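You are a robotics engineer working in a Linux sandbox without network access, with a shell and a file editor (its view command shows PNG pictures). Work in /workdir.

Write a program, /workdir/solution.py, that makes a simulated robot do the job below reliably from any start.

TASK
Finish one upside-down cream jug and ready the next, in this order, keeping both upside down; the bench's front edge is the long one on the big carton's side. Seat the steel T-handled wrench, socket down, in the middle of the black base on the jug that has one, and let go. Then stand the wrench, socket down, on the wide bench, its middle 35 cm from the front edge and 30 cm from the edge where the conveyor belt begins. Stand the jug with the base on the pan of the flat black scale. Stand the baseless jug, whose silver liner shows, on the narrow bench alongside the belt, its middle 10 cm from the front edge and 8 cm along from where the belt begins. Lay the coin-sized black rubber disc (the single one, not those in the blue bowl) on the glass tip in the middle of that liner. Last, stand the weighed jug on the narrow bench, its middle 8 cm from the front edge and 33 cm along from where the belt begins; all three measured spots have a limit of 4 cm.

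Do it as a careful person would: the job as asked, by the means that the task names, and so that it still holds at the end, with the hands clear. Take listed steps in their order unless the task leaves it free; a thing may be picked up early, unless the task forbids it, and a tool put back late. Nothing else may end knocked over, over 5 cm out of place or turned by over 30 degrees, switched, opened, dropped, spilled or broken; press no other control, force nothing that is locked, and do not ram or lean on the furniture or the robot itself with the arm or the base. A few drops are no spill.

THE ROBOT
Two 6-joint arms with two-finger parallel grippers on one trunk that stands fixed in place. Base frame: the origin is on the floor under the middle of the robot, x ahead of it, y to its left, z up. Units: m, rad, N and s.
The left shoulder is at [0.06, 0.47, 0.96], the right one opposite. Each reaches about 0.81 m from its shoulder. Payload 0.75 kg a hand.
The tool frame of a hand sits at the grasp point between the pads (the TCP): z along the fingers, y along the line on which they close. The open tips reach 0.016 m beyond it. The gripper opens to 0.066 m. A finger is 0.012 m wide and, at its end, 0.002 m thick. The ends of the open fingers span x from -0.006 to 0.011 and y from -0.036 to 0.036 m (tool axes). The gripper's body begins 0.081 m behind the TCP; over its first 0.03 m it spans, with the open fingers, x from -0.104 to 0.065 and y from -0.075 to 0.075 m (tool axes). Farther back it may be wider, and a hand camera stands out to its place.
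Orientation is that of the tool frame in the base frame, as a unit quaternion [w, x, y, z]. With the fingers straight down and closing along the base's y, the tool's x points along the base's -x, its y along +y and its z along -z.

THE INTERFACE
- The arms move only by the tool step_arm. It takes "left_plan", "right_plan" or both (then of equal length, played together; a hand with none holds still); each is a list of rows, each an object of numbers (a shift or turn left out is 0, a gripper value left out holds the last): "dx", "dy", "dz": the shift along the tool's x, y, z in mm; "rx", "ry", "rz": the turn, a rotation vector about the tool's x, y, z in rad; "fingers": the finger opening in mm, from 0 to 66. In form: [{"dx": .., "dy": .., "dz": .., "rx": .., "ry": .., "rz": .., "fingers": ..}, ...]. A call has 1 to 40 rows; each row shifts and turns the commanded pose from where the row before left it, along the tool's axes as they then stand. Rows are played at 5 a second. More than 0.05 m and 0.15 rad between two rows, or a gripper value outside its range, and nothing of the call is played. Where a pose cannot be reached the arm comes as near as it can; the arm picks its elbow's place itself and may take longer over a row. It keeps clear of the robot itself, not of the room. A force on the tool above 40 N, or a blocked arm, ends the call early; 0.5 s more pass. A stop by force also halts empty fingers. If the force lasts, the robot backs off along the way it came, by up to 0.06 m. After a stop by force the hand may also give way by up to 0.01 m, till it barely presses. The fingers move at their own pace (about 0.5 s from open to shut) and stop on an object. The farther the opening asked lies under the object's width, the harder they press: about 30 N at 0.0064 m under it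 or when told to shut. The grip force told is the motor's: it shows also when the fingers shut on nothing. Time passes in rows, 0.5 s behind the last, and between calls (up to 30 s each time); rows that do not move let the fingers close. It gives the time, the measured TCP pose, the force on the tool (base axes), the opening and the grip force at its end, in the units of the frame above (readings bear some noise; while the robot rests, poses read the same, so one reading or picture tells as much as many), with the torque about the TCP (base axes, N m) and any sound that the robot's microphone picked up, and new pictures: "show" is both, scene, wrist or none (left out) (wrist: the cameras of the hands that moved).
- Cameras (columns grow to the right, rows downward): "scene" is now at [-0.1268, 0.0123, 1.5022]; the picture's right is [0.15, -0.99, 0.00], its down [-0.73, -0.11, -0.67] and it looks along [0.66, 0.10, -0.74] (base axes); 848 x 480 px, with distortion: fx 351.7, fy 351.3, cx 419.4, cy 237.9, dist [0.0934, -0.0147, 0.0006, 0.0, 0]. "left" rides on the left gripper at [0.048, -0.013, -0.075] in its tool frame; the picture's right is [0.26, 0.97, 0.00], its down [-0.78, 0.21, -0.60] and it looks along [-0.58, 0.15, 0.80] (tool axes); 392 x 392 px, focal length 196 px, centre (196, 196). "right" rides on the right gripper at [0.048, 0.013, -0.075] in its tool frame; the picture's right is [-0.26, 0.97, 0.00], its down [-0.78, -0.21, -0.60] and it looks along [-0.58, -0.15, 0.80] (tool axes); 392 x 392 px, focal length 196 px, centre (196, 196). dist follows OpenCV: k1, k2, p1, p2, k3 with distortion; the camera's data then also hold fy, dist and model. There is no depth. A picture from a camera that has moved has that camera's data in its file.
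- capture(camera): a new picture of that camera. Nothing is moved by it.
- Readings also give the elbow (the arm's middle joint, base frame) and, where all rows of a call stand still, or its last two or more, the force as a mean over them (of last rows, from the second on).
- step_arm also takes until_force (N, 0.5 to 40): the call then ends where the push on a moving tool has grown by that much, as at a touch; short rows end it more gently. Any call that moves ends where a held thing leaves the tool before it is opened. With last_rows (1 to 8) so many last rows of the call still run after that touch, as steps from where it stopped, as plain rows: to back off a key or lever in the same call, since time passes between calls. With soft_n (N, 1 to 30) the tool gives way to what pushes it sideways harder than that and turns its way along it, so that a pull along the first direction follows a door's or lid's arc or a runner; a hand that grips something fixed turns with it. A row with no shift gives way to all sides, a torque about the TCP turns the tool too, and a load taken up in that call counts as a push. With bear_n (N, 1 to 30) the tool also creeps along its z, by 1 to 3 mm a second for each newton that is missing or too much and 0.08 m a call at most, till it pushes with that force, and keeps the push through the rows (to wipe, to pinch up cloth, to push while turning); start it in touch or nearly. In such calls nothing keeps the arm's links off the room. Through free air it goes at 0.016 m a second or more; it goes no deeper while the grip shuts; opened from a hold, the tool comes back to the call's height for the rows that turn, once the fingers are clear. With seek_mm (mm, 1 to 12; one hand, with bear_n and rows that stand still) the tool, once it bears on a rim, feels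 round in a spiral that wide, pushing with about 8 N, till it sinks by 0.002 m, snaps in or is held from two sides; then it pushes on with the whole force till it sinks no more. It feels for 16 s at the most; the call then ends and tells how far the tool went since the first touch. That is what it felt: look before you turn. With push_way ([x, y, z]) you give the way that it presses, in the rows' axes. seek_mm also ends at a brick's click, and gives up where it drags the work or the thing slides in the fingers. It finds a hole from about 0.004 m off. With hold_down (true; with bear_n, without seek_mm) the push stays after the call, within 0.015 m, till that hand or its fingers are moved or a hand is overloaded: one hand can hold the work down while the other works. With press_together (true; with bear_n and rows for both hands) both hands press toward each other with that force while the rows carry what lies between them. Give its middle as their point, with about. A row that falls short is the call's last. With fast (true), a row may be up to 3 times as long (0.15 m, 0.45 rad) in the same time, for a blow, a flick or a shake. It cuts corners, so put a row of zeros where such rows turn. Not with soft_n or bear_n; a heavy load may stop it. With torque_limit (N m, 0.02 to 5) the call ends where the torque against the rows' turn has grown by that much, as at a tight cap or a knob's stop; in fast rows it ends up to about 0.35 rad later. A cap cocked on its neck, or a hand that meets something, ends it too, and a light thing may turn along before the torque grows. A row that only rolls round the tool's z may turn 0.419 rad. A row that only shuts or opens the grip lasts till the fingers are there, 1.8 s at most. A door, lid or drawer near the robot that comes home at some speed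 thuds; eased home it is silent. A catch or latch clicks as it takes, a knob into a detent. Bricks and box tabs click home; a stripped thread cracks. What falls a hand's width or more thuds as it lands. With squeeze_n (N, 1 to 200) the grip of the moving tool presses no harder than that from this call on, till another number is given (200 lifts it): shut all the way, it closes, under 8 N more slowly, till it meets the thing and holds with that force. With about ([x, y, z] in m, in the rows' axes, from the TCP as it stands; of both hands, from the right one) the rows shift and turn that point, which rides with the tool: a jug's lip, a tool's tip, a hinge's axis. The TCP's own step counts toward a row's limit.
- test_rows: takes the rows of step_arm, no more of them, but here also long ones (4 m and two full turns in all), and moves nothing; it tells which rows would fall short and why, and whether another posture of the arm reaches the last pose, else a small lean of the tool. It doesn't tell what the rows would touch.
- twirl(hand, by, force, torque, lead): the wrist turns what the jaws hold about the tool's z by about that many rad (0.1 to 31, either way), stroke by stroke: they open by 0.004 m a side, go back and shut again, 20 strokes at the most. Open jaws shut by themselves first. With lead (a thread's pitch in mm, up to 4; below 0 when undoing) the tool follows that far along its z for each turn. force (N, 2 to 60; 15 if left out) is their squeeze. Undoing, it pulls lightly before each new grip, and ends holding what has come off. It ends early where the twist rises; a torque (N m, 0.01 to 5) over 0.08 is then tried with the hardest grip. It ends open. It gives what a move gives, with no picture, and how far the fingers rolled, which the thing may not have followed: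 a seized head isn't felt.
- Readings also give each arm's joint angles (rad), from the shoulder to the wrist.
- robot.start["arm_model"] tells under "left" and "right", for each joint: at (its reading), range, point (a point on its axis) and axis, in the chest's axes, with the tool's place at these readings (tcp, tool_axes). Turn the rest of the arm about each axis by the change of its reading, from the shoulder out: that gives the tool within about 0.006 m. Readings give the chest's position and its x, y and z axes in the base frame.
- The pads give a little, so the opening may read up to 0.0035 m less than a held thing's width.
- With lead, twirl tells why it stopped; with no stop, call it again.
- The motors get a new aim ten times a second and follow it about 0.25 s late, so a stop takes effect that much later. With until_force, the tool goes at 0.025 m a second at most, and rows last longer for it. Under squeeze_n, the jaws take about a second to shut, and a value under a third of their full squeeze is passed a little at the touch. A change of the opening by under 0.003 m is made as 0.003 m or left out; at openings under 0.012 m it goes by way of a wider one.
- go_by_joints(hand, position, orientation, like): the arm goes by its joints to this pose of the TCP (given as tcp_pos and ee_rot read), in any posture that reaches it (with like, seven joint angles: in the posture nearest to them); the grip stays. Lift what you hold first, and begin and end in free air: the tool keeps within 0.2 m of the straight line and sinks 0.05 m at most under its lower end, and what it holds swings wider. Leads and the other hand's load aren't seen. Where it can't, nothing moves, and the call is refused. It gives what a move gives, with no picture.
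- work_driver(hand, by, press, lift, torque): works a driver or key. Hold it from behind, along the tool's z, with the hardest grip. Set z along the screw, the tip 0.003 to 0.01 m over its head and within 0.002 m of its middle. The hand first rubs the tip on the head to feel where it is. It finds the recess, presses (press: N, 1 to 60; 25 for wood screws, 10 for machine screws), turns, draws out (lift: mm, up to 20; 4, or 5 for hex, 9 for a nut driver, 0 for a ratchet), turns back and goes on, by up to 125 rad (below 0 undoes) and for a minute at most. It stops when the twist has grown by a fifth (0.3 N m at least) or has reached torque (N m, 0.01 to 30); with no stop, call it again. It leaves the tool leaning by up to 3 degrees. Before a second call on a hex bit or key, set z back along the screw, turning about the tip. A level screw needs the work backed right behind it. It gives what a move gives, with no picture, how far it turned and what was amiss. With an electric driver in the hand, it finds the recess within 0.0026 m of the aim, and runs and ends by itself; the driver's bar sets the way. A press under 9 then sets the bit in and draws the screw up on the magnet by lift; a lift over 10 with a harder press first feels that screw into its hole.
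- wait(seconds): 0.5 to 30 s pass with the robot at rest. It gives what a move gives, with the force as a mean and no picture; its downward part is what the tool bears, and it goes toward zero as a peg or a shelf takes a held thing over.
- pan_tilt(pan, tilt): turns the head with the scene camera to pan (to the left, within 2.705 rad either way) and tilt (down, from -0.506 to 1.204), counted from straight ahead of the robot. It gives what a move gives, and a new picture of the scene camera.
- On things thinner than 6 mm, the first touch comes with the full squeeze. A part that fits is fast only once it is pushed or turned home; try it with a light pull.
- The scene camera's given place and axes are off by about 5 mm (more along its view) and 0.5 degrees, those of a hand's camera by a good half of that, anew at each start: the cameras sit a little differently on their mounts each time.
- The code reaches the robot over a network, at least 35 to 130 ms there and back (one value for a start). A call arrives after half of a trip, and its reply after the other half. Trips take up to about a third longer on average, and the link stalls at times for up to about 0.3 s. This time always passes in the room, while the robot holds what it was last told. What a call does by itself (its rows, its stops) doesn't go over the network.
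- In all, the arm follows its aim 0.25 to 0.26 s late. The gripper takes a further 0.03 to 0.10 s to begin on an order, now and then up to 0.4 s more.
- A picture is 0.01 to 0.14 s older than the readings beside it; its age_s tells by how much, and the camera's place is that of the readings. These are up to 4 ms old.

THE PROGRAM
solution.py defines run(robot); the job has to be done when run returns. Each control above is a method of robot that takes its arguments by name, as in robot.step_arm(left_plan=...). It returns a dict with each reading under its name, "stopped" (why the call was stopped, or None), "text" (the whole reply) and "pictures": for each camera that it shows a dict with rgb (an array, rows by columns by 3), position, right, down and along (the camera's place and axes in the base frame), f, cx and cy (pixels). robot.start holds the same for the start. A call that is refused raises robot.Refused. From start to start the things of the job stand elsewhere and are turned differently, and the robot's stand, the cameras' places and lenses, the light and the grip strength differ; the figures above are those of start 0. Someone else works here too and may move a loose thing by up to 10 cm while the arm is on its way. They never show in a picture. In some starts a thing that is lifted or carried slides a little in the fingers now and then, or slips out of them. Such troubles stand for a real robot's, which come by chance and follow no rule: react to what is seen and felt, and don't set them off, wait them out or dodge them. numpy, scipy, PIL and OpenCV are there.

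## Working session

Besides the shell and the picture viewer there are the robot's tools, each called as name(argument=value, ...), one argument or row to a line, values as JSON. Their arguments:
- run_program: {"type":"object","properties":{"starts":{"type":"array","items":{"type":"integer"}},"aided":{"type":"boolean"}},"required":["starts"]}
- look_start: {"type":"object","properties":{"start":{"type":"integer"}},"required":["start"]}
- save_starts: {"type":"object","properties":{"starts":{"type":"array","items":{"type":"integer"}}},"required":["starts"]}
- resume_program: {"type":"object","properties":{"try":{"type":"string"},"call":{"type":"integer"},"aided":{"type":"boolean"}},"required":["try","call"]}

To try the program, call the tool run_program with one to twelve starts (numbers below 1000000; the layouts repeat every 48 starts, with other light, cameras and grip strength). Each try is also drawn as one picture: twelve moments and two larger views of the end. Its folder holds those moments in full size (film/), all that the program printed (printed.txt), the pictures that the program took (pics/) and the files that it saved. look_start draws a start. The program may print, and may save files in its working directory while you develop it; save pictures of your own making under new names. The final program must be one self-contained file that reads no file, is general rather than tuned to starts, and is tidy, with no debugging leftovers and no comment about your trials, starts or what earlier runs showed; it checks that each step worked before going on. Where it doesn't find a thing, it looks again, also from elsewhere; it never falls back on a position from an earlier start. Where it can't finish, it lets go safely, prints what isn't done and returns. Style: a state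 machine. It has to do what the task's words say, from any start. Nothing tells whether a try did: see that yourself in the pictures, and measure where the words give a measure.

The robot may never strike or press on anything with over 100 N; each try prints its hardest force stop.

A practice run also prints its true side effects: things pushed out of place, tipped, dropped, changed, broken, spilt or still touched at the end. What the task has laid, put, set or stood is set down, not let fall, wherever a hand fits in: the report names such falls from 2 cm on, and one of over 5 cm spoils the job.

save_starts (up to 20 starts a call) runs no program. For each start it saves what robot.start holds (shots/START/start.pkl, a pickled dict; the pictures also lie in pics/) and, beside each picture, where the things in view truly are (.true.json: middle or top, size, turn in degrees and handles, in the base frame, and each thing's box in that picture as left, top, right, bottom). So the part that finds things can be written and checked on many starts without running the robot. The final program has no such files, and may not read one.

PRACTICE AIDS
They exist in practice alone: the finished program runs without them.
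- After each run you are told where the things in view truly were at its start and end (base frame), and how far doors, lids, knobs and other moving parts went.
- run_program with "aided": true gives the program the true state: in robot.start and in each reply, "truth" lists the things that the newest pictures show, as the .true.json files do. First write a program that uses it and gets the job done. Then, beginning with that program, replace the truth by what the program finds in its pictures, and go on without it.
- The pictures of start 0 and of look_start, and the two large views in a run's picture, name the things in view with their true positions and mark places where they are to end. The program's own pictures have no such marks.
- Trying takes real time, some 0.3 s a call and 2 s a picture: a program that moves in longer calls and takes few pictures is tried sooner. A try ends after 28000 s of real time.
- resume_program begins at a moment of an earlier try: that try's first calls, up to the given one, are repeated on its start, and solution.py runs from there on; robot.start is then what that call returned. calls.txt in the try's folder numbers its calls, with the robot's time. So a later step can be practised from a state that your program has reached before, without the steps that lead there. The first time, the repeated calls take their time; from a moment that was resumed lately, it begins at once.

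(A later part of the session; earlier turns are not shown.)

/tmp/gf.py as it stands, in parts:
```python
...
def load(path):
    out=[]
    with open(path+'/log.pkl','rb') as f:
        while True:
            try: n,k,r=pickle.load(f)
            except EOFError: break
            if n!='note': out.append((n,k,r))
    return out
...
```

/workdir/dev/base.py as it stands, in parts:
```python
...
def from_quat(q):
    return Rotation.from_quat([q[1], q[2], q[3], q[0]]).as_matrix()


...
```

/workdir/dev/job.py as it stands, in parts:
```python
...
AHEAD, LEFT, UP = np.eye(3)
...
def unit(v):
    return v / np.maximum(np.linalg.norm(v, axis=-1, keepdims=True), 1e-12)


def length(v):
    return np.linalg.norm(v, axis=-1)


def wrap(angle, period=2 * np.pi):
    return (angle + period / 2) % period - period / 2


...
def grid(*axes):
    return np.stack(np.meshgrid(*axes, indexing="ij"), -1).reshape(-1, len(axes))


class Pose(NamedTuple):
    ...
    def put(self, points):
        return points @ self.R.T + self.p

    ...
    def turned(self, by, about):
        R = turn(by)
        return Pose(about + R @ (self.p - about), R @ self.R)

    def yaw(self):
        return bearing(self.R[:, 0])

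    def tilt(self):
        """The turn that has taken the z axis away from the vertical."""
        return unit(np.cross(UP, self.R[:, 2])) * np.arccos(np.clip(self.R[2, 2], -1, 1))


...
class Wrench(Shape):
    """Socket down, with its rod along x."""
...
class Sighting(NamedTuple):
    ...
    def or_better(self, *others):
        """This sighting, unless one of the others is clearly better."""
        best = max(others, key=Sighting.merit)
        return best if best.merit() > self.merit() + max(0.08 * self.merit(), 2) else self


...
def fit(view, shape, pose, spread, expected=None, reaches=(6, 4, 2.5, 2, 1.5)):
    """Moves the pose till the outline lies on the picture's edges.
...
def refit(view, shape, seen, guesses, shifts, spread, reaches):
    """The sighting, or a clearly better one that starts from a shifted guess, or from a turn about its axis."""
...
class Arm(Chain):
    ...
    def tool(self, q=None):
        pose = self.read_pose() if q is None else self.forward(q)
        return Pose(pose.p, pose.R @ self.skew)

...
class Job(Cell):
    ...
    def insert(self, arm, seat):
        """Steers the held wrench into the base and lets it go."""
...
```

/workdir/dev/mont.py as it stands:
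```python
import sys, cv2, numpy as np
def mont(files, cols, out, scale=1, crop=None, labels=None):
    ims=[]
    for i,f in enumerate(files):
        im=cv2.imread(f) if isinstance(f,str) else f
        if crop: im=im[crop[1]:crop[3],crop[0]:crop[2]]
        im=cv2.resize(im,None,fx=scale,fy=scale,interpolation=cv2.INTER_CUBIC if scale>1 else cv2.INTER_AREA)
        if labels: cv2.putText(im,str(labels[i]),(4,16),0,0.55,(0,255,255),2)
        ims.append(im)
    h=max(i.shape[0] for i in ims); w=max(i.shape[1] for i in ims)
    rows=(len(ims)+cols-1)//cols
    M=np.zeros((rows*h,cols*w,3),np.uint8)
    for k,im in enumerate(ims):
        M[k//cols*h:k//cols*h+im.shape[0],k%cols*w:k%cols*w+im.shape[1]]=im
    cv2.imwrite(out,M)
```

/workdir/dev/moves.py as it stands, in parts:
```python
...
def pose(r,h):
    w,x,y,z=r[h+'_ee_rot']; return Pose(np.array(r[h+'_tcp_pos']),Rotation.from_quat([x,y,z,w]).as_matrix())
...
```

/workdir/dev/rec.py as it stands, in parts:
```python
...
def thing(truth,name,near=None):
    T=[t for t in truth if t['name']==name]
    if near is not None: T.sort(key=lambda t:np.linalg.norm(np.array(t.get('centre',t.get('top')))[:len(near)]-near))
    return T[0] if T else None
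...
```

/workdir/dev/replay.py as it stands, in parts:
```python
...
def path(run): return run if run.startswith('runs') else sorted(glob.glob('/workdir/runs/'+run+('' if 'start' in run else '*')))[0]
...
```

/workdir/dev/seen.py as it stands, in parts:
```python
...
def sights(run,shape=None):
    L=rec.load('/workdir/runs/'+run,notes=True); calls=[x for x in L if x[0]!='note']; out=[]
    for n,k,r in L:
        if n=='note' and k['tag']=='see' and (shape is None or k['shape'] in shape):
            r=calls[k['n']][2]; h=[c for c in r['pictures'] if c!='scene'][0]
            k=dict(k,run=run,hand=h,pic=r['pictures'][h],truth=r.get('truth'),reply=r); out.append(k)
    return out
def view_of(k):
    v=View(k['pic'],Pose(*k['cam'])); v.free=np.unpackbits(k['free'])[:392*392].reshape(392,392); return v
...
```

```bash
cd /workdir && cat /tmp/t.py /tmp/r.py; ./py /tmp/t.py 035_start7 left 58 86; ./py /tmp/r.py 035_start7 64 70 7
```

```text
import sys
from moves import *
def torques(C,q,r,h):
    T=C.forward(q); F=np.array(r[h+'_wrist_force']); M=np.array(r[h+'_ft_torque']); out=[]
    for e in np.eye(6):
        P=C.forward(q+1e-5*e); out.append((F@(P.p-T.p)+M@turn_of(P.R@T.R.T))/1e-5)
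    return np.array(out)
if __name__=='__main__':
  run,h=sys.argv[1:3]; L=rec.load('/workdir/runs/'+run); C=Chain(h)
  for m in moves(run):
    if m['h']==h and int(sys.argv[3])<=m['n']<=int(sys.argv[4]):
        print(m['n'],'dq',(m['q']-m['q0'])[1:3]*1000,'lag',(m['q']-m['c'][-1])[[1,2,4]]*1000,'tau',torques(C,m['q'],L[m['n']][2],h)[[1,2,4]].round(2).tolist(),'F',m['F'],'s %.3f r %.2f'%(C.stretch(m['q']),length((m['p']-C.shoulder)[:2])),'g',m['g'])
import sys; sys.path.insert(0,'/workdir/dev')
from replay import *
run,lo,hi=sys.argv[1],int(sys.argv[2]),int(sys.argv[3])
def hook(m,J,F):
    f=m.Arm.send
    def send(a,poses,*p,**k):
        if lo<=F.n+1<=hi and poses:
            q=a.joints(); print(F.n+1,'q',np.degrees(q).round(1),'lag',(a.lag()*1000).round(),'mid',(a.friction(q)[0]*1000).round(),'half',(a.friction(q)[1]*1000).round())
            for P in poses[:int(sys.argv[4])]: print('     ',((a.inverse(P,q)-q)*1000).round())
        return f(a,poses,*p,**k)
    m.Arm.send=send
    g=m.Cell.routes
    def routes(s,arm,start,end):
        for r,al in g(s,arm,start,end):
            if lo<=F.n+1<=hi: print('route',[np.degrees(x).round().tolist() for x in r[1:]],al)
            yield r,al
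    m.Cell.routes=routes
replay(run,hi+1,hook=hook)
58 dq [ 40. -54.] lag [ 9.6  2.5 11.6] tau [-1.57, 0.06, 0.67] F [-3.5  6.4  1.9] s 0.578 r 0.74 g 0.0
59 dq [-11. -10.] lag [52.1 10.1  3.5] tau [4.06, -0.32, -1.7] F [  4.4 -22.6  -2.7] s 0.579 r 0.74 g 0.0
60 dq [14. 12.] lag [10.9  3.   2. ] tau [-1.7, 0.05, 0.74] F [-1.9  8.1  1.7] s 0.578 r 0.74 g 0.1
61 dq [-12. -18.] lag [53.8  7.9  8.3] tau [4.76, 2.79, 0.85] F [ 1.  -2.9 -5.7] s 0.580 r 0.74 g 0.1
62 dq [-2. -5.] lag [30.1 -0.9  4.4] tau [2.03, 3.06, 1.56] F [-4.2 13.2 -4.6] s 0.580 r 0.74 g 0.1
63 dq [ 2. -2.] lag [32.1 -2.9 16.4] tau [0.26, 0.01, 0.05] F [-0.6 -2.2  0.2] s 0.580 r 0.74 g 32.6
64 dq [ -2. -94.] lag [76.4 16.1  6.1] tau [9.39, 4.83, 0.62] F [  3.1  -8.9 -11.7] s 0.588 r 0.74 g 32.7
65 dq [0. 0.] lag [52.3  9.   4.6] tau [4.51, 2.35, 0.15] F [ 0.6 -3.7 -6. ] s 0.588 r 0.74 g 33.2
66 dq [ 0. -2.] lag [52.3  7.  11.6] tau [5.05, 3.72, 1.28] F [-0.7  4.8 -8.1] s 0.588 r 0.74 g 32.6
71 dq [ -2. -90.] lag [74.1 20.5 -6.5] tau [12.21, 4.57, -1.06] F [  8.6 -25.  -12.9] s 0.594 r 0.73 g 32.9
72 dq [ 0. -2.] lag [51.4  8.9  1.6] tau [6.14, 0.66, -2.03] F [  9.8 -27.2  -3. ] s 0.594 r 0.73 g 32.5
81 dq [ -2. -95.] lag [77.6 11.   7.8] tau [12.06, 4.64, -0.99] F [  9.2 -24.  -12.4] s 0.597 r 0.72 g 33.2
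83 dq [ 42. 365.] lag [ 68.3 -40.   29.6] tau [5.97, -0.81, -1.23] F [30.5 -9.1 -7.2] s 0.568 r 0.74 g 33.2
86 dq [-87. 477.] lag [66.7  2.9 15.6] tau [9.64, 2.18, 3.51] F [ 14.4  -6.6 -18.7] s 0.409 r 0.60 g 33.2
64 q [ 72.6  47.1  44.6 -41.5  27.  -44.2] lag [-0. 32. -3. 18. 16. -3.] mid [ 1. 54.  8.  4.  4. -2.] half [ 3. 27.  8.  2.  4.  3.]
      [  0. -79. -22.   4.   4.  -8.]
      [  0. -79. -30.   9.  11. -13.]
      [  0. -79. -51.  21.  27. -26.]
      [  0. -79. -75.  34.  46. -42.]
      [  0. -79. -96.  46.  62. -55.]
      [   0.  -79. -105.   51.   69.  -61.]
      [   0.  -79. -105.   74.   69.  -87.]
65 q [ 72.5  47.1  39.1 -35.5  31.4 -49.7] lag [-2. 78. 15.  1.  4. 25.] mid [ 1. 54.  7.  4.  6. 10.] half [ 3. 27.  8.  2.  4.  3.]
      [ -1. -54.  -7.  -4.  -6. -10.]
route [[28.0, 47.0, 39.0, -35.0, 32.0, -50.0], [28.0, 47.0, 91.0, 17.0, -35.0, -100.0], [28.0, 47.0, 100.0, 27.0, -46.0, -109.0]] 0.018
route [[28.0, 47.0, 39.0, -35.0, 32.0, -50.0], [28.0, 47.0, 82.0, 8.0, -23.0, -91.0], [28.0, 47.0, 100.0, 27.0, -46.0, -109.0]] 0.018
route [[28.0, 47.0, 39.0, -35.0, 32.0, -50.0], [28.0, 47.0, 73.0, -1.0, -11.0, -82.0], [28.0, 47.0, 100.0, 27.0, -46.0, -109.0]] 0.018
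route [[73.0, 47.0, 39.0, -35.0, 32.0, -50.0], [28.0, 47.0, 100.0, 27.0, -46.0, -109.0], [28.0, 47.0, 100.0, 27.0, -46.0, -109.0]] 0.0
route [[73.0, 47.0, 39.0, -35.0, 32.0, -50.0], [28.0, 47.0, 100.0, 27.0, -46.0, -109.0], [28.0, 47.0, 100.0, 27.0, -46.0, -109.0]] 0.0
route [[73.0, 47.0, 39.0, -35.0, 32.0, -50.0], [28.0, 47.0, 100.0, 27.0, -46.0, -109.0], [28.0, 47.0, 100.0, 27.0, -46.0, -109.0]] 0.0
route [[73.0, 47.0, 39.0, -35.0, 32.0, -50.0], [28.0, 15.0, 92.0, 79.0, -19.0, -168.0], [28.0, 47.0, 100.0, 27.0, -46.0, -109.0]] 0.0
route [[73.0, 47.0, 39.0, -35.0, 32.0, -50.0], [29.0, 5.0, 107.0, 69.0, -21.0, -157.0], [28.0, 47.0, 100.0, 27.0, -46.0, -109.0]] 0.0
route [[73.0, 47.0, 39.0, -35.0, 32.0, -50.0], [31.0, -6.0, 120.0, 66.0, -23.0, -153.0], [28.0, 47.0, 100.0, 27.0, -46.0, -109.0]] 0.0
route [[73.0, 41.0, 45.0, -35.0, 32.0, -50.0], [28.0, 15.0, 92.0, 79.0, -19.0, -168.0], [28.0, 47.0, 100.0, 27.0, -46.0, -109.0]] 0.0
route [[73.0, 30.0, 64.0, -45.0, 26.0, -38.0], [29.0, 5.0, 107.0, 69.0, -21.0, -157.0], [28.0, 47.0, 100.0, 27.0, -46.0, -109.0]] 0.0
route [[74.0, 17.0, 84.0, -59.0, 22.0, -23.0], [31.0, -6.0, 120.0, 66.0, -23.0, -153.0], [28.0, 47.0, 100.0, 27.0, -46.0, -109.0]] 0.0
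route [[73.0, 47.0, 39.0, -35.0, 32.0, -50.0], [28.0, 15.0, 92.0, 80.0, -19.0, -169.0], [28.0, 47.0, 100.0, 27.0, -46.0, -109.0]] 0.0
route [[73.0, 47.0, 39.0, -35.0, 32.0, -50.0], [29.0, 5.0, 107.0, 70.0, -21.0, -158.0], [28.0, 47.0, 100.0, 27.0, -46.0, -109.0]] 0.0
route [[73.0, 47.0, 39.0, -35.0, 32.0, -50.0], [31.0, -6.0, 119.0, 67.0, -23.0, -154.0], [28.0, 47.0, 100.0, 27.0, -46.0, -109.0]] 0.0
route [[73.0, 41.0, 45.0, -35.0, 32.0, -50.0], [28.0, 47.0, 100.0, 27.0, -46.0, -109.0], [28.0, 47.0, 100.0, 27.0, -46.0, -109.0]] 0.0
route [[73.0, 30.0, 64.0, -44.0, 26.0, -39.0], [28.0, 47.0, 100.0, 27.0, -46.0, -109.0], [28.0, 47.0, 100.0, 27.0, -46.0, -109.0]] 0.0
route [[74.0, 17.0, 84.0, -58.0, 22.0, -24.0], [28.0, 47.0, 100.0, 27.0, -46.0, -109.0], [28.0, 47.0, 100.0, 27.0, -46.0, -109.0]] 0.0
route [[73.0, 41.0, 45.0, -35.0, 32.0, -50.0], [28.0, 15.0, 92.0, 80.0, -19.0, -169.0], [28.0, 47.0, 100.0, 27.0, -46.0, -109.0]] 0.0
route [[73.0, 30.0, 64.0, -44.0, 26.0, -39.0], [29.0, 5.0, 107.0, 70.0, -21.0, -158.0], [28.0, 47.0, 100.0, 27.0, -46.0, -109.0]] 0.0
route [[74.0, 17.0, 84.0, -58.0, 22.0, -24.0], [31.0, -6.0, 119.0, 67.0, -23.0, -154.0], [28.0, 47.0, 100.0, 27.0, -46.0, -109.0]] 0.0
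route [[73.0, 32.0, 45.0, -29.0, 40.0, -57.0], [28.0, 47.0, 100.0, 27.0, -46.0, -109.0], [28.0, 47.0, 100.0, 27.0, -46.0, -109.0]] 0.0
route [[73.0, 32.0, 45.0, -29.0, 40.0, -57.0], [28.0, 47.0, 100.0, 27.0, -46.0, -109.0], [28.0, 47.0, 100.0, 27.0, -46.0, -109.0]] 0.0
route [[74.0, 16.0, 70.0, -37.0, 33.0, -48.0], [28.0, 47.0, 100.0, 27.0, -46.0, -109.0], [28.0, 47.0, 100.0, 27.0, -46.0, -109.0]] 0.0
route [[73.0, 47.0, 39.0, -35.0, 32.0, -50.0], [73.0, 47.0, 39.0, -35.0, 32.0, -50.0], [73.0, 41.0, 45.0, -35.0, 32.0, -50.0], [28.0, 15.0, 92.0, 80.0, -19.0, -169.0], [28.0, 25.0, 101.0, 41.0, -30.0, -127.0], [28.0, 41.0, 102.0, 28.0, -43.0, -111.0], [28.0, 47.0, 100.0, 27.0, -46.0, -109.0]] 0.0
route [[73.0, 47.0, 39.0, -35.0, 32.0, -50.0], [73.0, 47.0, 39.0, -35.0, 32.0, -50.0], [73.0, 37.0, 50.0, -37.0, 30.0, -47.0], [29.0, 10.0, 100.0, 74.0, -20.0, -163.0], [29.0, 23.0, 106.0, 39.0, -31.0, -124.0], [28.0, 41.0, 104.0, 28.0, -44.0, -110.0], [28.0, 47.0, 100.0, 27.0, -46.0, -109.0]] 0.0
route [[73.0, 47.0, 39.0, -35.0, 32.0, -50.0], [73.0, 47.0, 39.0, -35.0, 32.0, -50.0], [73.0, 30.0, 64.0, -44.0, 26.0, -39.0], [29.0, 5.0, 107.0, 70.0, -21.0, -158.0], [29.0, 20.0, 111.0, 38.0, -33.0, -122.0], [29.0, 40.0, 106.0, 28.0, -45.0, -110.0], [28.0, 47.0, 100.0, 27.0, -46.0, -109.0]] 0.0
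67 q [ 72.5  47.   39.  -35.2  31.6 -49.7] lag [ 0. 53.  6. 10. 11. 10.] mid [ 1. 54.  7.  4.  6. 10.] half [ 3. 27.  8.  2.  4.  3.]
      [-10. -90. -17.  14.   1. -29.]
      [ -23. -108.  -17.   48.    8.  -64.]
      [ -36. -127.  -17.   82.   15.  -99.]
      [ -42. -135.  -17.   98.   18. -115.]
      [ -46.  -84.   10.  108.   -2. -126.]
      [ -55.  -84.   33.  133.  -29. -151.]
      [ -66.  -84.   60.  162.  -61. -182.]
68 q [ 70.4  46.9  39.  -29.5  33.1 -54. ] lag [ 0.  0.  0. -0.  0.  0.] mid [ 1. 54.  7.  4.  6. 10.] half [ 3. 27.  8.  2.  4.  3.]
      [ -7. -89. -17.   7.   1. -23.]
      [ -14. -108.  -17.   25.    2.  -47.]
      [ -21. -126.  -17.   43.    5.  -70.]
      [ -24. -134.  -17.   51.    7.  -80.]
      [-26. -83.  10.  57. -15. -88.]
      [ -31.  -83.   34.   70.  -46. -104.]
      [ -37.  -83.   62.   85.  -83. -124.]
69 q [ 69.6  46.9  37.6 -27.   33.8 -56.7] lag [ 0. -0.  0. -0. -0.  0.] mid [ 1. 54.  7.  4.  6. 10.] half [ 3. 27.  8.  2.  4.  3.]
      [ -6. -89. -17.   4.   0. -20.]
      [ -11. -107.  -17.   14.    5.  -35.]
      [ -16. -125.  -17.   25.    9.  -51.]
      [ -18. -134.  -17.   30.   12.  -58.]
      [-19. -83.   9.  32.  -8. -61.]
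      [-22. -83.  32.  38. -34. -69.]
      [-25. -83.  60.  46. -69. -80.]
70 q [ 69.4  46.8  37.3 -26.   34.5 -57.1] lag [ 0.  0.  0.  0. -0.  0.] mid [ 1. 54.  7.  4.  6. 10.] half [ 3. 27.  8.  2.  4.  3.]
      [ -6. -89. -17.   2.  -0. -19.]
      [ -10. -107.  -17.   10.    3.  -34.]
      [ -14. -125.  -17.   18.    7.  -48.]
      [ -16. -134.  -17.   22.    8.  -55.]
      [-17. -83.  10.  24. -12. -58.]
      [-20. -83.  33.  28. -40. -66.]
      [-23. -83.  63.  34. -77. -76.]
Trouble with the wrench: the left arm was stopped: stopped in row 3 (left hand): the force on the tool passed its limit at 40 N (the readings are from after the stop); the commanded pose is now the measured one.
```

```bash
cd /workdir && cat /tmp/w.py; ./py /tmp/w.py 035_start7 67 2>&1 | head -40 | cut -c1-260; awk '/^class Shape/,/^class BaselessJug/' src/p1_shapes.py
```

```text
import sys; sys.path.insert(0,'/workdir/dev')
from replay import *
run,at=sys.argv[1],int(sys.argv[2])
def hook(m,J,F):
    g=m.Cell.routes
    def routes(s,arm,start,end):
        for r,al in g(s,arm,start,end):
            if F.n==at:
                path=[start]+[q for a,b in zip(r,r[1:]) if a is not b for q in arm.swung(a,b,.16)]
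                rooms=np.array([s.room(arm,q) for q in path]); k=rooms.argmin()
                q=path[k]; T=arm.tool(q); pts=arm.body(q)-arm.offset
                who={n:round(m.SHAPES[n].room(p.local(pts)).min()*1000) for n,p in s.things.items()}
                print([(arm.tool(x).p*1000).round().tolist() for x in r],'ends',rooms[[0,-1]]*1000,'min',round(rooms[k]*1000),T.p*1000,{a:b for a,b in who.items() if b<30})
            yield r,al
    m.Cell.routes=routes
replay(run,at+1,hook=hook)
class Shape:
    """A thing in its own frame: the origin is under its axis, on what it stands on."""

    top = 0.0                  # height of the part that is seen best
    symmetry = 2 * np.pi       # the turn after which it looks the same
    middle = np.zeros(3)       # the point that is put on a measured spot
    least_share = 0.45         # of its outline in view that must lie on edges of the picture
    least_count = 35           # of such points

    def flare(self, eye):
        """By how much a thin bright rim seems wider on each side."""
        return 0.002 * min(length(eye - self.top * UP), 0.4)

    def dense(self, count, eye):
        """The number of points on a line: more of them from close by, where only a part is in view."""
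        return int(count * np.clip(0.3 / length(eye - self.top * UP), 1, 2.5))

    def round_outline(self, eye):
        return NO_OUTLINE

    def turning_outline(self, eye):
        return NO_OUTLINE

    def hulls(self, eye):
        """Sets of points whose hulls together cover it."""
        return [self.round_outline(eye)[:, :3], self.turning_outline(eye)[:, :3]]

    def gap(self, points):
        """Distance to the surface, below zero inside."""
        return np.ones(points.shape[:-1])

    def room(self, points):
        """The same, for keeping clear of it."""
        return self.gap(points)

    def has_colour(self, view, pose):
        return True

    def gripped(self, width, across):
        """Its shape between fingers that close along across."""
        return self

    def in_seat(self):
        """Its shape as it looks on its jug."""
        return self

    def rested(self, pose, eye):
        """A pose in its seat's frame, slid along the line of sight onto what it lies on."""
        return pose

    def outline(self, eye, round_part=True, turning_part=True):
        """The rows that the thing does not hide itself."""
        rows = np.vstack([self.round_outline(eye) if round_part else NO_OUTLINE,
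                          self.turning_outline(eye) if turning_part else NO_OUTLINE])
        steps = np.minimum(length(eye - rows[:, :3]), 0.25)[:, None] * np.linspace(0.1, 1, 36) ** 2
        sight = rows[:, None, :3] + unit(eye - rows[:, :3])[:, None] * steps[..., None]
        return rows[self.gap(sight).min(1, initial=1) > -0.0006]


class Jug(Shape):
    """Upside down, with its handle toward x and its spout opposite."""

    top = 0.242
    middle = 0.0125 * AHEAD    # halfway between the axis and the middle with the handle counted in
    RIM, BORE = 0.0762, 0.074
    HEIGHTS = np.array([0.02, 0.06, 0.11, 0.16, 0.20, 0.242])
    RADII = np.array([0.0485, 0.0603, 0.0713, 0.0756, 0.0773, 0.0777])
    HANDLE = np.array([[0.086, 0, 0.197], [0.100, 0, 0.190], [0.111, 0, 0.170], [0.118, 0, 0.140], [0.122, 0, 0.110],
                       [0.120, 0, 0.080], [0.113, 0, 0.051], [0.104, 0, 0.037], [0.082, 0, 0.035]])
    HANDLE_SIZE = np.array([0.0114, 0.0057])
    SPOUT = np.array([[-0.050, 0, 0.028], [-0.060, 0, 0.015]])
    SPOUT_SIZE = 0.017

    def radius(self, z):
        return np.interp(z, self.HEIGHTS, self.RADII)

    def round_outline(self, eye):
        z = np.linspace(0.03, 0.232, 22)
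        wall = np.interp(length(eye[:2]), [0.07, 0.12], [0.0, 0.0013])    # from the side, the wall shows past the rim
        rim = circle(self.RIM + wall + self.flare(eye), self.top, self.dense(60, eye), LIT_CREAM)
        return np.vstack([flanks(z, self.radius(z), eye, CREAM), rim[rim[:, 6:9] @ eye < self.RIM]])

    def handle(self, eye):
        path = np.vstack([np.linspace(a, b, 3, endpoint=False) for a, b in zip(self.HANDLE, self.HANDLE[1:])])
        return tube(path, *self.HANDLE_SIZE, eye, CREAM)

    def spout(self, eye):
        end = egg(self.SPOUT[1], self.SPOUT_SIZE, eye, 20, CREAM)
        return np.vstack([tube(np.linspace(*self.SPOUT, 5), self.SPOUT_SIZE, self.SPOUT_SIZE, eye, CREAM),
                          end[end[:, 6:9] @ unit(self.SPOUT[1] - self.SPOUT[0]) > 0.15]])

    def turning_outline(self, eye):
        """Handle and spout, less what runs along the body's outline; before the body they are cream on cream."""
        rows = np.vstack([self.handle(eye), self.spout(eye)])
        sight = rows[:, None, :3] + unit(eye - rows[:, :3])[:, None] * np.linspace(-0.2, 0.25, 46)[:, None]
        passes = Jug.gap(self, sight).min(1)
        rows[passes < 0, 9:] = ANY
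        return rows[np.abs(passes) > 0.006]

    def hulls(self, eye):
        return [part(eye)[:, :3] for part in (self.round_outline, self.handle, self.spout)]

    def gap(self, points):
        return cylinder_gap(points, self.radius(points[..., 2]) - 0.0005, 0.0, self.top)

    def room(self, points):
        return np.minimum(self.gap(points), length(points[..., None, :] - self.HANDLE).min(-1) - 0.015)

    def skin(self):
        rings = [circle(radius, z, 20, ANY)[:, :3] for radius, z in zip(self.RADII, self.HEIGHTS)]
        return np.vstack(rings + [self.HANDLE + 0.008 * AHEAD])

    def darkness(self, view, pose):
        """How much darker the top's middle is than the body."""
        eye = pose.local(view.pose.p)
        body = circle(0.0755, self.top, 40, ANY)[:, :3]
        if length(eye[:2]) > 0.2:
            body = 0.077 * heading(bearing(eye) + np.linspace(-0.8, 0.8, 15)) + 0.2 * UP
        return view.colour(pose.put(body))[0] - view.colour(pose.put(circle(0.052, self.top, 40, ANY)[:, :3]))[0]


class BasedJug(Jug):
    SEAT, LIP = 0.244, 0.0095  # the height of the floor in the base's middle, and of the ring over it
    RING, RECESS, CROWN = 0.061, 0.0371, 0.2532
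    LUG_HALF, LUG_TOP = 0.0019, 0.2522

    def round_outline(self, eye):
        return np.vstack([super().round_outline(eye), circle(self.RECESS, self.CROWN, self.dense(32, eye), ANY),
                          circle(self.BORE - self.flare(eye), self.top, self.dense(70, eye), DARK)])

    def turning_outline(self, eye):
        lugs = [segment(0.029 * out + side, 0.0352 * out + side, side - self.LUG_TOP * UP, 5, BRIGHT)
                for out in heading(np.arange(4) * np.pi / 2)
                for side in np.outer([1, -1], self.LUG_HALF * np.cross(UP, out)) + self.LUG_TOP * UP]
        return np.vstack([super().turning_outline(eye), *lugs[:8 * (length(eye - self.top * UP) < 0.3)]])

    def gap(self, points):
        return np.minimum(super().gap(points), cylinder_gap(points, self.RING, 0.2, self.CROWN - 0.001))

    def has_colour(self, view, pose):
        return self.darkness(view, pose) > 0.4


class BaselessJug(Jug):
```

```bash
cd /workdir && ./py /tmp/w.py 035_start7 66 2>&1 | head -8 | cut -c1-260; for r in 035_start13 034_start6 034_start10; do n=$(awk '/^#.*stand_wrench/{f=1} f' runs/$r/out.txt | grep check_load | head -1 | sed 's/ *#[0-9]*-\([0-9]*\).*/\1/'); echo $r $n;  ./py /tmp/w.py $r $n 2>&1 | head -4 | cut -c1-260; done; cat dev/replay.py
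```

```text
[[338.0, -213.0, 1067.0], [736.0, 175.0, 1067.0], [649.0, 192.0, 847.0], [624.0, 240.0, 826.0]] ends [15.518 15.134] min -16 [673.964 145.79  887.021] {'baseless': -16}
[[338.0, -213.0, 1067.0], [736.0, 175.0, 1067.0], [668.0, 155.0, 877.0], [624.0, 240.0, 826.0]] ends [15.518 15.134] min -16 [671.661 149.334 882.708] {'baseless': -16}
[[338.0, -213.0, 1067.0], [736.0, 175.0, 1067.0], [685.0, 133.0, 908.0], [624.0, 240.0, 826.0]] ends [15.518 15.134] min -16 [670.084 152.054 881.059] {'baseless': -16}
[[338.0, -213.0, 1067.0], [338.0, -213.0, 1067.0], [624.0, 240.0, 826.0], [624.0, 240.0, 826.0]] ends [15.518 15.134] min -72 [579.94   23.278 880.139] {'baseless': -72}
[[338.0, -213.0, 1067.0], [338.0, -213.0, 1067.0], [624.0, 240.0, 826.0], [624.0, 240.0, 826.0]] ends [15.518 15.134] min -72 [579.94   23.278 880.139] {'baseless': -72}
[[338.0, -213.0, 1067.0], [338.0, -213.0, 1067.0], [624.0, 240.0, 826.0], [624.0, 240.0, 826.0]] ends [15.518 15.134] min -72 [579.94   23.278 880.139] {'baseless': -72}
[[338.0, -213.0, 1067.0], [338.0, -213.0, 1067.0], [624.0, 240.0, 1097.0], [624.0, 240.0, 826.0]] ends [15.518 15.134] min 14 [ 353.877 -203.726 1067.071] {}
[[338.0, -213.0, 1067.0], [338.0, -213.0, 1067.0], [569.0, 263.0, 1097.0], [624.0, 240.0, 826.0]] ends [15.518 15.134] min 15 [626.543 242.846 845.857] {'baseless': 15}
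035_start13 69
[[300.0, -208.0, 1051.0], [746.0, 255.0, 1051.0], [624.0, 229.0, 821.0], [600.0, 255.0, 815.0]] ends [17.877 46.528] min 18 [ 300.2 -207.7 1051.5] {}
034_start6 92
[[323.0, -219.0, 1055.0], [742.0, 188.0, 1055.0], [642.0, 193.0, 823.0], [622.0, 226.0, 821.0]] ends [13.773 49.924] min 14 [ 323.2 -219.3 1054.5] {}
034_start10 68
[[290.0, -206.0, 1058.0], [767.0, 371.0, 1058.0], [608.0, 267.0, 825.0], [566.0, 261.0, 826.0]] ends [14.975 49.919] min 15 [ 289.7 -205.9 1058.5] {}
import sys,glob,os,importlib.util; sys.path.insert(0,'/workdir/dev')
import rec, numpy as np
np.set_printoptions(linewidth=200,suppress=True,precision=3)
class End(BaseException): pass
class Fake:
    class Refused(Exception): pass
    def __init__(s,L,stop): s.L=L; s.n=0; s.start=L[0][2]; s.stop=stop
    def __getattr__(s,name):
        def call(**kw):
            if s.n>=min(s.stop,len(s.L)-1): raise End
            if name=='go_by_joints' and (s.L[s.n+1][0]!=name or np.abs(np.subtract(kw['position'],s.L[s.n+1][1]['position'])).max()>1e-6): raise s.Refused('replayed')
            s.n+=1; assert s.L[s.n][0]==name,(s.n,name,s.L[s.n][0]); return s.L[s.n][2]
        return call
def path(run): return run if run.startswith('runs') else sorted(glob.glob('/workdir/runs/'+run+('' if 'start' in run else '*')))[0]
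def module(run,own=True):
    f=path(run)+'/job.py' if own else '/workdir/dev/job.py'
    sp=importlib.util.spec_from_file_location('jobm',f); m=importlib.util.module_from_spec(sp); sp.loader.exec_module(m); return m
def replay(run,stop,m=None,hook=None):
    m=m or module(run); L=rec.load(path(run)); F=Fake(L,stop); J=m.Job(F)
    if hook: hook(m,J,F)
    try: J.run()
    except End: pass
    return m,J,F
```

View /workdir/start0/pics/000_scene.png

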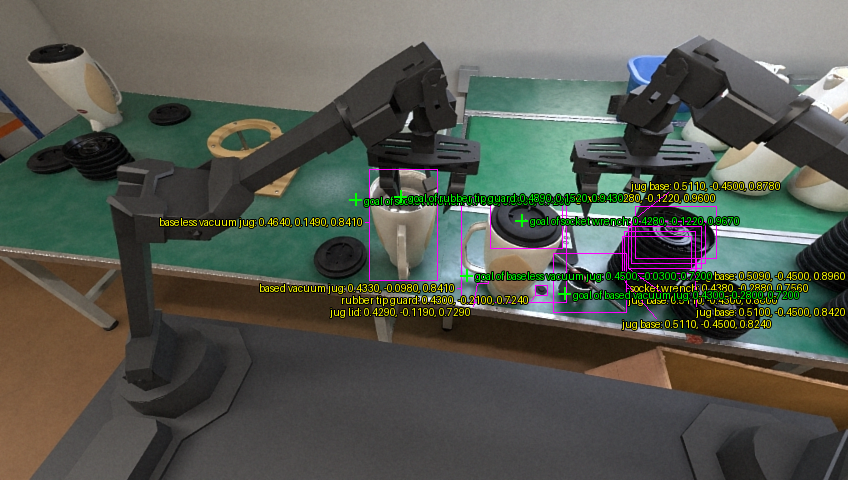

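```bash
cd /workdir && python3 -c "
import json,glob
f=glob.glob('shots/7/*scene*.true.json')+glob.glob('shots/7/pics/*scene*.true.json')
d=json.load(open(f[0]))
for t in (d if isinstance(d,list) else d.get('things',d)): print({k:v for k,v in t.items() if k in ('name','centre','top','size','middle')})
"
```

```text
{'name': 'socket wrench', 'centre': [0.388, -0.338, 0.756], 'size': [0.22, 0.07, 0.072]}
{'name': 'jug base', 'centre': [0.378, -0.172, 0.96], 'size': [0.144, 0.144, 0.028]}
{'name': 'based vacuum jug', 'centre': [0.383, -0.148, 0.841], 'size': [0.205, 0.155, 0.242]}
{'name': 'baseless vacuum jug', 'centre': [0.445, 0.074, 0.841], 'size': [0.205, 0.155, 0.242]}
{'name': 'rubber tip guard', 'centre': [0.38, -0.26, 0.724], 'size': [0.029, 0.029, 0.008]}
{'name': 'glass tip of the liner', 'top': [0.47, 0.074, 0.943], 'size': [0.032, 0.032]}
{'name': 'jug lid', 'centre': [0.379, -0.169, 0.729]}
{'name': 'jug base', 'centre': [0.459, -0.5, 0.896], 'size': [0.144, 0.144, 0.028]}
{'name': 'jug base', 'centre': [0.461, -0.5, 0.878], 'size': [0.144, 0.144, 0.028]}
{'name': 'jug base', 'centre': [0.461, -0.5, 0.86], 'size': [0.144, 0.144, 0.028]}
{'name': 'jug lid', 'centre': [0.467, 0.074, 0.729]}
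{'name': 'jug base', 'centre': [0.46, -0.5, 0.842], 'size': [0.144, 0.144, 0.028]}
```

```bash
cd /workdir && cat dev/seen.py; cat /tmp/h4.py | head -40; cat dev/mo.py
```

```text
import sys,glob; sys.path.insert(0,'/workdir/dev')
from job import *; import rec, draw; from mont import mont
np.set_printoptions(linewidth=200,suppress=True,precision=1)
def sights(run,shape=None):
    L=rec.load('/workdir/runs/'+run,notes=True); calls=[x for x in L if x[0]!='note']; out=[]
    for n,k,r in L:
        if n=='note' and k['tag']=='see' and (shape is None or k['shape'] in shape):
            r=calls[k['n']][2]; h=[c for c in r['pictures'] if c!='scene'][0]
            k=dict(k,run=run,hand=h,pic=r['pictures'][h],truth=r.get('truth'),reply=r); out.append(k)
    return out
def view_of(k):
    v=View(k['pic'],Pose(*k['cam'])); v.free=np.unpackbits(k['free'])[:392*392].reshape(392,392); return v
def pose_of(k): return Pose(*(k['seen'][0] if k['seen'] else k['near']))
def crop(v,things,point,half,k=4,g=.7):
    im=draw.overlay(v,things,k,g); c=((v.project(point)+.5)*k).astype(int); h=half*k
    return np.pad(im,((h,h),(h,h),(0,0)))[max(c[1],0):max(c[1],0)+2*h,max(c[0],0):max(c[0],0)+2*h].copy()
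import sys,time; sys.path.insert(0,'/workdir/dev')
from seen import *
import job
V=[DARK,ANY]
class D2(Disc):
    def round_outline(s,eye):
        rows=Disc.round_outline(s,eye); m=(rows[:,2]<.003)&(rows[:,9:]==DARK).all(1); rows[m,9:]=s.c; return rows
T={}
for run in sys.argv[1:]:
  good=None
  for k in sights(run,['Disc']):
    if k['how']!='held': good=None; continue
    v=view_of(k); r=k['reply']; h=k['hand']; q=r[h+'_ee_rot']; Rm=Rotation.from_quat(np.roll(q,-1)).as_matrix(); tool=Pose(np.array(r[h+'_tcp_pos']),Rm)
    d=rec.thing(k['truth'],'rubber tip guard')
    if not d: continue
    z=d['centre'][2]; last=v.pose@good if good else Pose(*k['near'])
    if k['seen'][1]>.8: good=v.pose.inverse()@pose_of(k)
    if .9<z<.956: continue
    out=[]
    for c in V:
        sh=D2(Disc().gripped(r[h+'_gripper_width'],last.R.T@Rm[:,1]).squash); sh.c=c
        s=find_held(v,sh,tool,last); out.append((s.share,np.degrees(length(s.pose.tilt()))-d['tilt'],length(s.pose.p-last.p)*1000))
    out=np.array(out); kind='bench' if z<.9 else 'liner' if z<1 else 'high'; T.setdefault(kind,[]).append(out)
    if np.abs(out[:,1]).max()>4 or out[:,0].min()<.6: print(run,k['n'],kind,' | '.join(f'{a:.2f} {b:.0f} {c:.1f}' for a,b,c in out))
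np.set_printoptions(precision=2)
for kind,o in T.items(): o=np.array(o); print(kind,len(o),'share',o[...,0].mean(0),'min',o[...,0].min(0),'tilt rms',np.sqrt((o[...,1]**2).mean(0)))
import sys,glob,cv2; sys.path.insert(0,'/workdir/dev')
from mont import mont
cols,scale=int(sys.argv[1]),float(sys.argv[2]); ims=[]
for a in sys.argv[3:]:
    if 'start' in a: run=a; continue
    n=''.join(c for c in a if c.isdigit()); sh=a[len(n):]
    f=sorted(glob.glob(f'/workdir/runs/{run}/ov/{int(n):03d}_*{sh}*.jpg'))[-1]
    ims.append(cv2.imread(f))
h=min(i.shape[0] for i in ims); ims=[i[:h] for i in ims]
import numpy as np
while len(ims)%cols: ims.append(ims[0]*0)
im=np.vstack([np.hstack(ims[i:i+cols]) for i in range(0,len(ims),cols)])
cv2.imwrite('/workdir/view/a.png',cv2.resize(im,None,fx=scale,fy=scale,interpolation=cv2.INTER_AREA))
```

```bash
cd /workdir && cat > /tmp/hw.py <<'E'
import sys,time,glob,os; sys.path.insert(0,'/workdir/dev')
from seen import *
import job
def fh2(view,shape,tool,last,swing):
    spread=[0.004] * 3 + [0.06, 0.06, 0.015]; slide=.015
    unmoved, best = fit(view, shape, last, [1e-6] * 6, reaches=(1.5,)), fit(view, shape, last, spread)
    if best.share < 0.8:
        shifts = grid(np.linspace(-1, 1, 21), [-0.13, 0, 0.13], np.linspace(-0.4, 1, 12)) * slide @ tool.R.T
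        level = unit(np.cross(tool.R[:, 1], UP))
        guesses = [last.turned(by * tool.R[:, 1] + roll * level, tool.p)
                   for by, roll in grid(np.linspace(-swing, swing, 2*int(swing/.06)+1), np.linspace(-0.12, 0.12, 5))]
        best = refit(view, shape, best, guesses, shifts, spread, (6, 4, 2.5, 2, 1.5))
    return unmoved.or_better(best)
for run in sys.argv[1:]:
  for k in sights(run,['Wrench']):
    if k['how']!='held' or k['hand']!='left': continue
    v=view_of(k); r=k['reply']; h=k['hand']; q=r[h+'_ee_rot']; Rm=Rotation.from_quat(np.roll(q,-1)).as_matrix(); tool=Pose(np.array(r[h+'_tcp_pos']),Rm)
    d=rec.thing(k['truth'],'socket wrench'); last=Pose(*k['near']); out=[]
    for sw in (.3,1.2):
        t=time.time(); s=fh2(v,Wrench(),tool,last,sw); out.append(f"{s.share:.2f}/{s.count} yaw {np.degrees(wrap(s.pose.yaw()-np.radians(d['yaw']),np.pi)):.0f} tilt {np.degrees(length(s.pose.tilt())):.0f} d {(s.pose.put(.036*UP)-d['centre'])*1000} {time.time()-t:.1f}s")
    print(run,k['n'],'true t',d['tilt'],' | '.join(out))
E
./py /tmp/hw.py 035_start7 035_start26 032_start15 032_start5 034_start1 034_start12; ./py dev/mo.py 3 0.6 035_start7 66 87 035_start26 83 87 032_start15 78 032_start5 67
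```

```text
035_start7 66 true t 11 0.70/89 yaw -3 tilt 10 d [ 1.  -8.8  0.8] 1.8s | 0.70/89 yaw -3 tilt 10 d [ 1.  -8.8  0.8] 4.9s
035_start7 87 true t 13 0.49/112 yaw 31 tilt 11 d [-2.3 -5.   2.1] 1.6s | 0.52/189 yaw -19 tilt 14 d [ 10.8 -16.   -1.2] 4.4s
035_start7 89 true t 12 0.40/72 yaw 21 tilt 4 d [-5.7 -5.2  6.7] 1.5s | 0.51/144 yaw -19 tilt 11 d [  7.  -12.1   0.8] 4.6s
035_start7 117 true t 0 0.59/108 yaw 0 tilt 0 d [-0.7 -2.   2.7] 2.0s | 0.59/108 yaw 0 tilt 0 d [-0.7 -2.   2.7] 4.0s
035_start7 119 true t 1 0.63/118 yaw 0 tilt 0 d [-1.  -1.1  1.7] 1.9s | 0.63/118 yaw 0 tilt 0 d [-1.  -1.1  1.7] 4.0s
035_start7 121 true t 1 0.58/108 yaw -0 tilt 0 d [-0.8 -1.   2. ] 1.6s | 0.58/108 yaw -0 tilt 0 d [-0.8 -1.   2. ] 5.3s
035_start26 83 true t 19 0.47/73 yaw 25 tilt 11 d [-2.8 14.9  9.1] 1.5s | 0.65/145 yaw -11 tilt 20 d [-6.5 -8.4  0.7] 3.9s
035_start26 87 true t 16 0.49/97 yaw 30 tilt 11 d [ 2.3 -8.6 -0.5] 1.9s | 0.62/138 yaw -9 tilt 19 d [ -1.5 -17.6  -2.4] 4.7s
035_start26 89 true t 16 0.46/68 yaw 30 tilt 10 d [-8.   6.5  6.3] 1.6s | 0.64/141 yaw -10 tilt 19 d [ -1.9 -18.6  -2.4] 5.8s
032_start15 74 true t 3 0.68/140 yaw 1 tilt 4 d [-6.1 -6.4  3.3] 2.3s | 0.68/140 yaw 1 tilt 4 d [-6.1 -6.4  3.3] 7.2s
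032_start15 78 true t 18 0.42/118 yaw -14 tilt 10 d [ 3.7 -8.7  2.7] 2.1s | 0.55/159 yaw 0 tilt 18 d [-1.4 -3.4  5.5] 8.2s
032_start15 80 true t 18 0.43/120 yaw -7 tilt 13 d [ 0.7 -7.9  4.1] 1.9s | 0.55/160 yaw -1 tilt 17 d [-1.5 -4.   5.6] 7.7s
032_start15 105 true t 11 0.60/134 yaw 0 tilt 12 d [-0.  -0.1  0.8] 1.9s | 0.60/133 yaw 0 tilt 12 d [-0.1  0.   0.9] 5.7s
032_start15 107 true t 3 0.72/159 yaw 1 tilt 6 d [ 2.  -2.5  3. ] 1.8s | 0.72/159 yaw 1 tilt 6 d [ 2.  -2.5  3. ] 4.7s
032_start15 109 true t 4 0.69/154 yaw 1 tilt 1 d [ 2.  -2.1  1.8] 1.9s | 0.69/154 yaw 1 tilt 1 d [ 2.  -2.1  1.8] 4.8s
032_start5 63 true t 2 0.70/96 yaw 1 tilt 3 d [16.3 12.7 -6.5] 1.4s | 0.70/96 yaw 1 tilt 3 d [16.3 12.7 -6.5] 3.8s
032_start5 67 true t 31 0.40/52 yaw 61 tilt 12 d [10.  63.1 12. ] 1.5s | 0.42/100 yaw 36 tilt 29 d [14.6 24.9 -3.8] 4.5s
032_start5 69 true t 29 0.41/51 yaw 55 tilt 12 d [ 8.6 63.8 11.7] 1.4s | 0.47/126 yaw 5 tilt 26 d [13.8 26.2 -1.5] 5.5s
032_start5 96 true t 0 0.58/111 yaw 2 tilt 4 d [-0.5 10.4 -3.3] 2.0s | 0.58/111 yaw 2 tilt 4 d [-0.5 10.4 -3.3] 4.8s
032_start5 98 true t 1 0.61/116 yaw 2 tilt 4 d [-0.3  9.6 -3.4] 1.9s | 0.61/116 yaw 2 tilt 4 d [-0.3  9.6 -3.4] 4.8s
032_start5 100 true t 4 0.54/104 yaw 1 tilt 0 d [ 0.1 11.1 -2.7] 2.8s | 0.54/104 yaw 1 tilt 0 d [ 0.1 11.1 -2.7] 5.6s
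034_start1 126 true t 6 0.72/111 yaw -0 tilt 7 d [ 9.7  5.2 -3.2] 1.4s | 0.72/111 yaw -0 tilt 7 d [ 9.7  5.2 -3.2] 3.9s
034_start1 131 true t 7 0.62/119 yaw -8 tilt 7 d [10.9 -3.9 -6.7] 1.8s | 0.62/119 yaw -8 tilt 7 d [10.9 -3.9 -6.7] 5.4s
034_start1 133 true t 1 0.61/118 yaw -9 tilt 0 d [13.  -3.  -5.7] 1.7s | 0.61/118 yaw -9 tilt 0 d [13.  -3.  -5.7] 5.4s
034_start12 72 true t 4 0.59/118 yaw 4 tilt 4 d [11.   2.3 -8.4] 2.0s | 0.59/118 yaw 4 tilt 4 d [11.   2.3 -8.4] 6.0s
034_start12 82 true t 3 0.74/139 yaw 3 tilt 3 d [ 6.   7.7 -5.5] 1.8s | 0.74/139 yaw 3 tilt 3 d [ 6.   7.7 -5.5] 5.5s
034_start12 84 true t 1 0.73/138 yaw 4 tilt 0 d [ 7.7  7.8 -5.4] 2.2s | 0.73/138 yaw 4 tilt 0 d [ 7.7  7.8 -5.4] 5.7s
```

View /workdir/view/a.png

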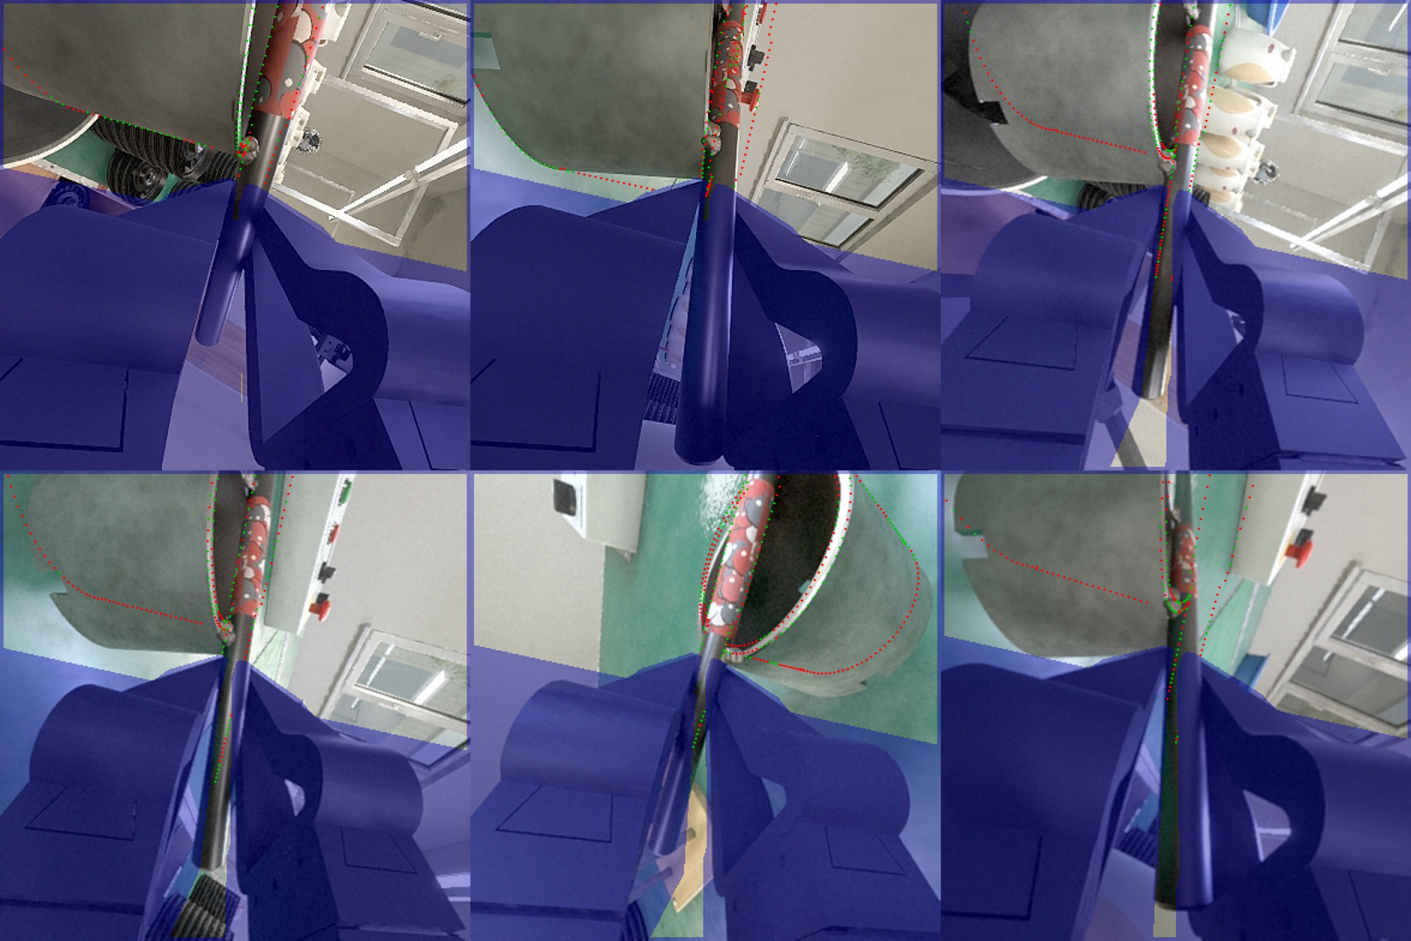

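```bash
cd /workdir && cp -r src src_bak_1100 && ./py dev/plan.py | grep 'wrench   left\|^0' ; awk '/^class Disc/,/^class Stack/' src/p1_shapes.py | head -70; cat dev/ed.py
```

```text
0.25 0
  wrench   left  [ 77.  40.  60. -57.  22. -28.] s 0.551 r 0.71 -> [ 21.  45. 111.  -8. -45. -87.] s 0.391 r 0.56
0.25 0.05
  wrench   left  [ 75.  30.  74. -49.  21. -34.] s 0.517 r 0.66 -> [ 14.  41. 114. -19. -39. -81.] s 0.379 r 0.54
0.3 0
  wrench   left  [ 72.  43.  54. -43.  20. -43.] s 0.564 r 0.73 -> [ 19.  49.  99. -13. -37. -83.] s 0.436 r 0.61
0.3 0.05
  wrench   left  [57. 30. 73. -0. 14. 90.] s 0.519 r 0.67 -> [ 10.  46. 102.  23. -32.  76.] s 0.427 r 0.59
0.3 0.1
  wrench   left  [54. 23. 81.  9. 18. 80.] s 0.496 r 0.63 -> [  3.  43. 101.  14. -22.  81.] s 0.428 r 0.59
0.35 0
  wrench   left  [53. 47. 47. 34. 21. 56.] s 0.577 r 0.74 -> [ 12.  53.  88.  12. -30.  85.] s 0.476 r 0.65
0.35 0.05
  wrench   left  [52. 37. 62. 13. 19. 76.] s 0.547 r 0.70 -> [  9.  51.  88.  28. -24.  70.] s 0.476 r 0.64
class Disc(Shape):
    top = 0.002
    symmetry = 0.0
    least_share, least_count = 0.7, 12
    leanings = [0.45]          # beside its seat
    RADIUS, EDGE, KNOB, HEIGHT = 0.0145, 0.0012, 0.0059, 0.0073

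    def __init__(self, squash=np.eye(3), near_rim=ANY):
        self.squash, self.near_rim = squash, near_rim

    def in_seat(self):
        """On the liner, its darker mirror image borders on the near rim."""
        return Disc(self.squash, np.negative(DARK))

    def rested(self, pose, eye):
        slides = np.outer(np.linspace(-0.007, 0.007, 57), unit(pose.p - eye))
        rim, (wide, _, high) = pose.put(self.skin()) + slides[:, None], BaselessJug.LINER
        gaps = rim[..., 2] + 0.5 * high * (length(rim[..., :2]) / wide) ** 2
        return pose.shifted(slides[np.abs(gaps.min(1) - self.EDGE).argmin()])

    def gripped(self, width, across):
        return Disc(np.eye(3) - max(1 - (width + 0.0005) / (2 * self.RADIUS), 0) * np.outer(across, across))

    def round_outline(self, eye):
        rim = circle(self.RADIUS - self.flare(eye), 0.0, self.dense(32, eye), DARK)
        facing, close = rim[:, 6:9] @ unit(eye * [1, 1, 0]), length(eye) < 0.21
        rim[facing < 0, 2] = self.EDGE
        rim[(facing < -0.3) & close, 9:] = ANY
        rim[(facing > 0.4) & close, 9:] = self.near_rim
        knob = circle(self.KNOB, self.HEIGHT, 24, np.negative(DARK))
        behind = eye + (knob[:, :3] - eye) * (eye[2] - self.EDGE) / max(eye[2] - self.HEIGHT, 1e-3)
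        near, free = knob[:, 6:9] @ eye > 0, length(behind[:, :2]) > self.RADIUS
        knob[~near, 9:] = DARK
        rows = np.vstack([rim, knob[(near | free) & close]])
        rows[:, :3], rows[:, 3:6] = rows[:, :3] @ self.squash, rows[:, 3:6] @ self.squash
        return rows

    def gap(self, points):
        return cylinder_gap(points @ np.linalg.inv(self.squash), self.KNOB + 0.0008, 0.0, self.HEIGHT)

    def room(self, points):
        return np.ones(points.shape[:-1])

    def skin(self):
        return circle(self.RADIUS, 0.0, 16, ANY)[:, :3]

    def has_colour(self, view, pose):
        """Black and not green, with brighter things all round it."""
        own = view.colour(pose.put(np.vstack([circle(r, self.top, 16, ANY)[:, :3] for r in (0.005, 0.01)])))
        around = view.colours(pose.put(np.vstack([circle(r, 0.0, 24, ANY)[:, :3] for r in (0.021, 0.03)])))
        return len(around) > 15 and np.mean(around[:, 1] > own[1] + 0.3) > 0.75 and own[1] - own[0] < 0.25


class Stack(Shape):
def sub(f,a,b,n=1):
    f=f if '/' in f else __import__('glob').glob(f'/workdir/src/p{f}*.py')[0]
    s=open(f).read(); assert s.count(a)>=1,(f,a); open(f,'w').write(s.replace(a,b) if n==0 else s.replace(a,b,n))
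def cut(f,a,b,new):
    f=f if '/' in f else __import__('glob').glob(f'/workdir/src/p{f}*.py')[0]
    s=open(f).read(); i=s.index(a); j=s.index(b,i) if b else len(s); open(f,'w').write(s[:i]+new+s[j:])
```

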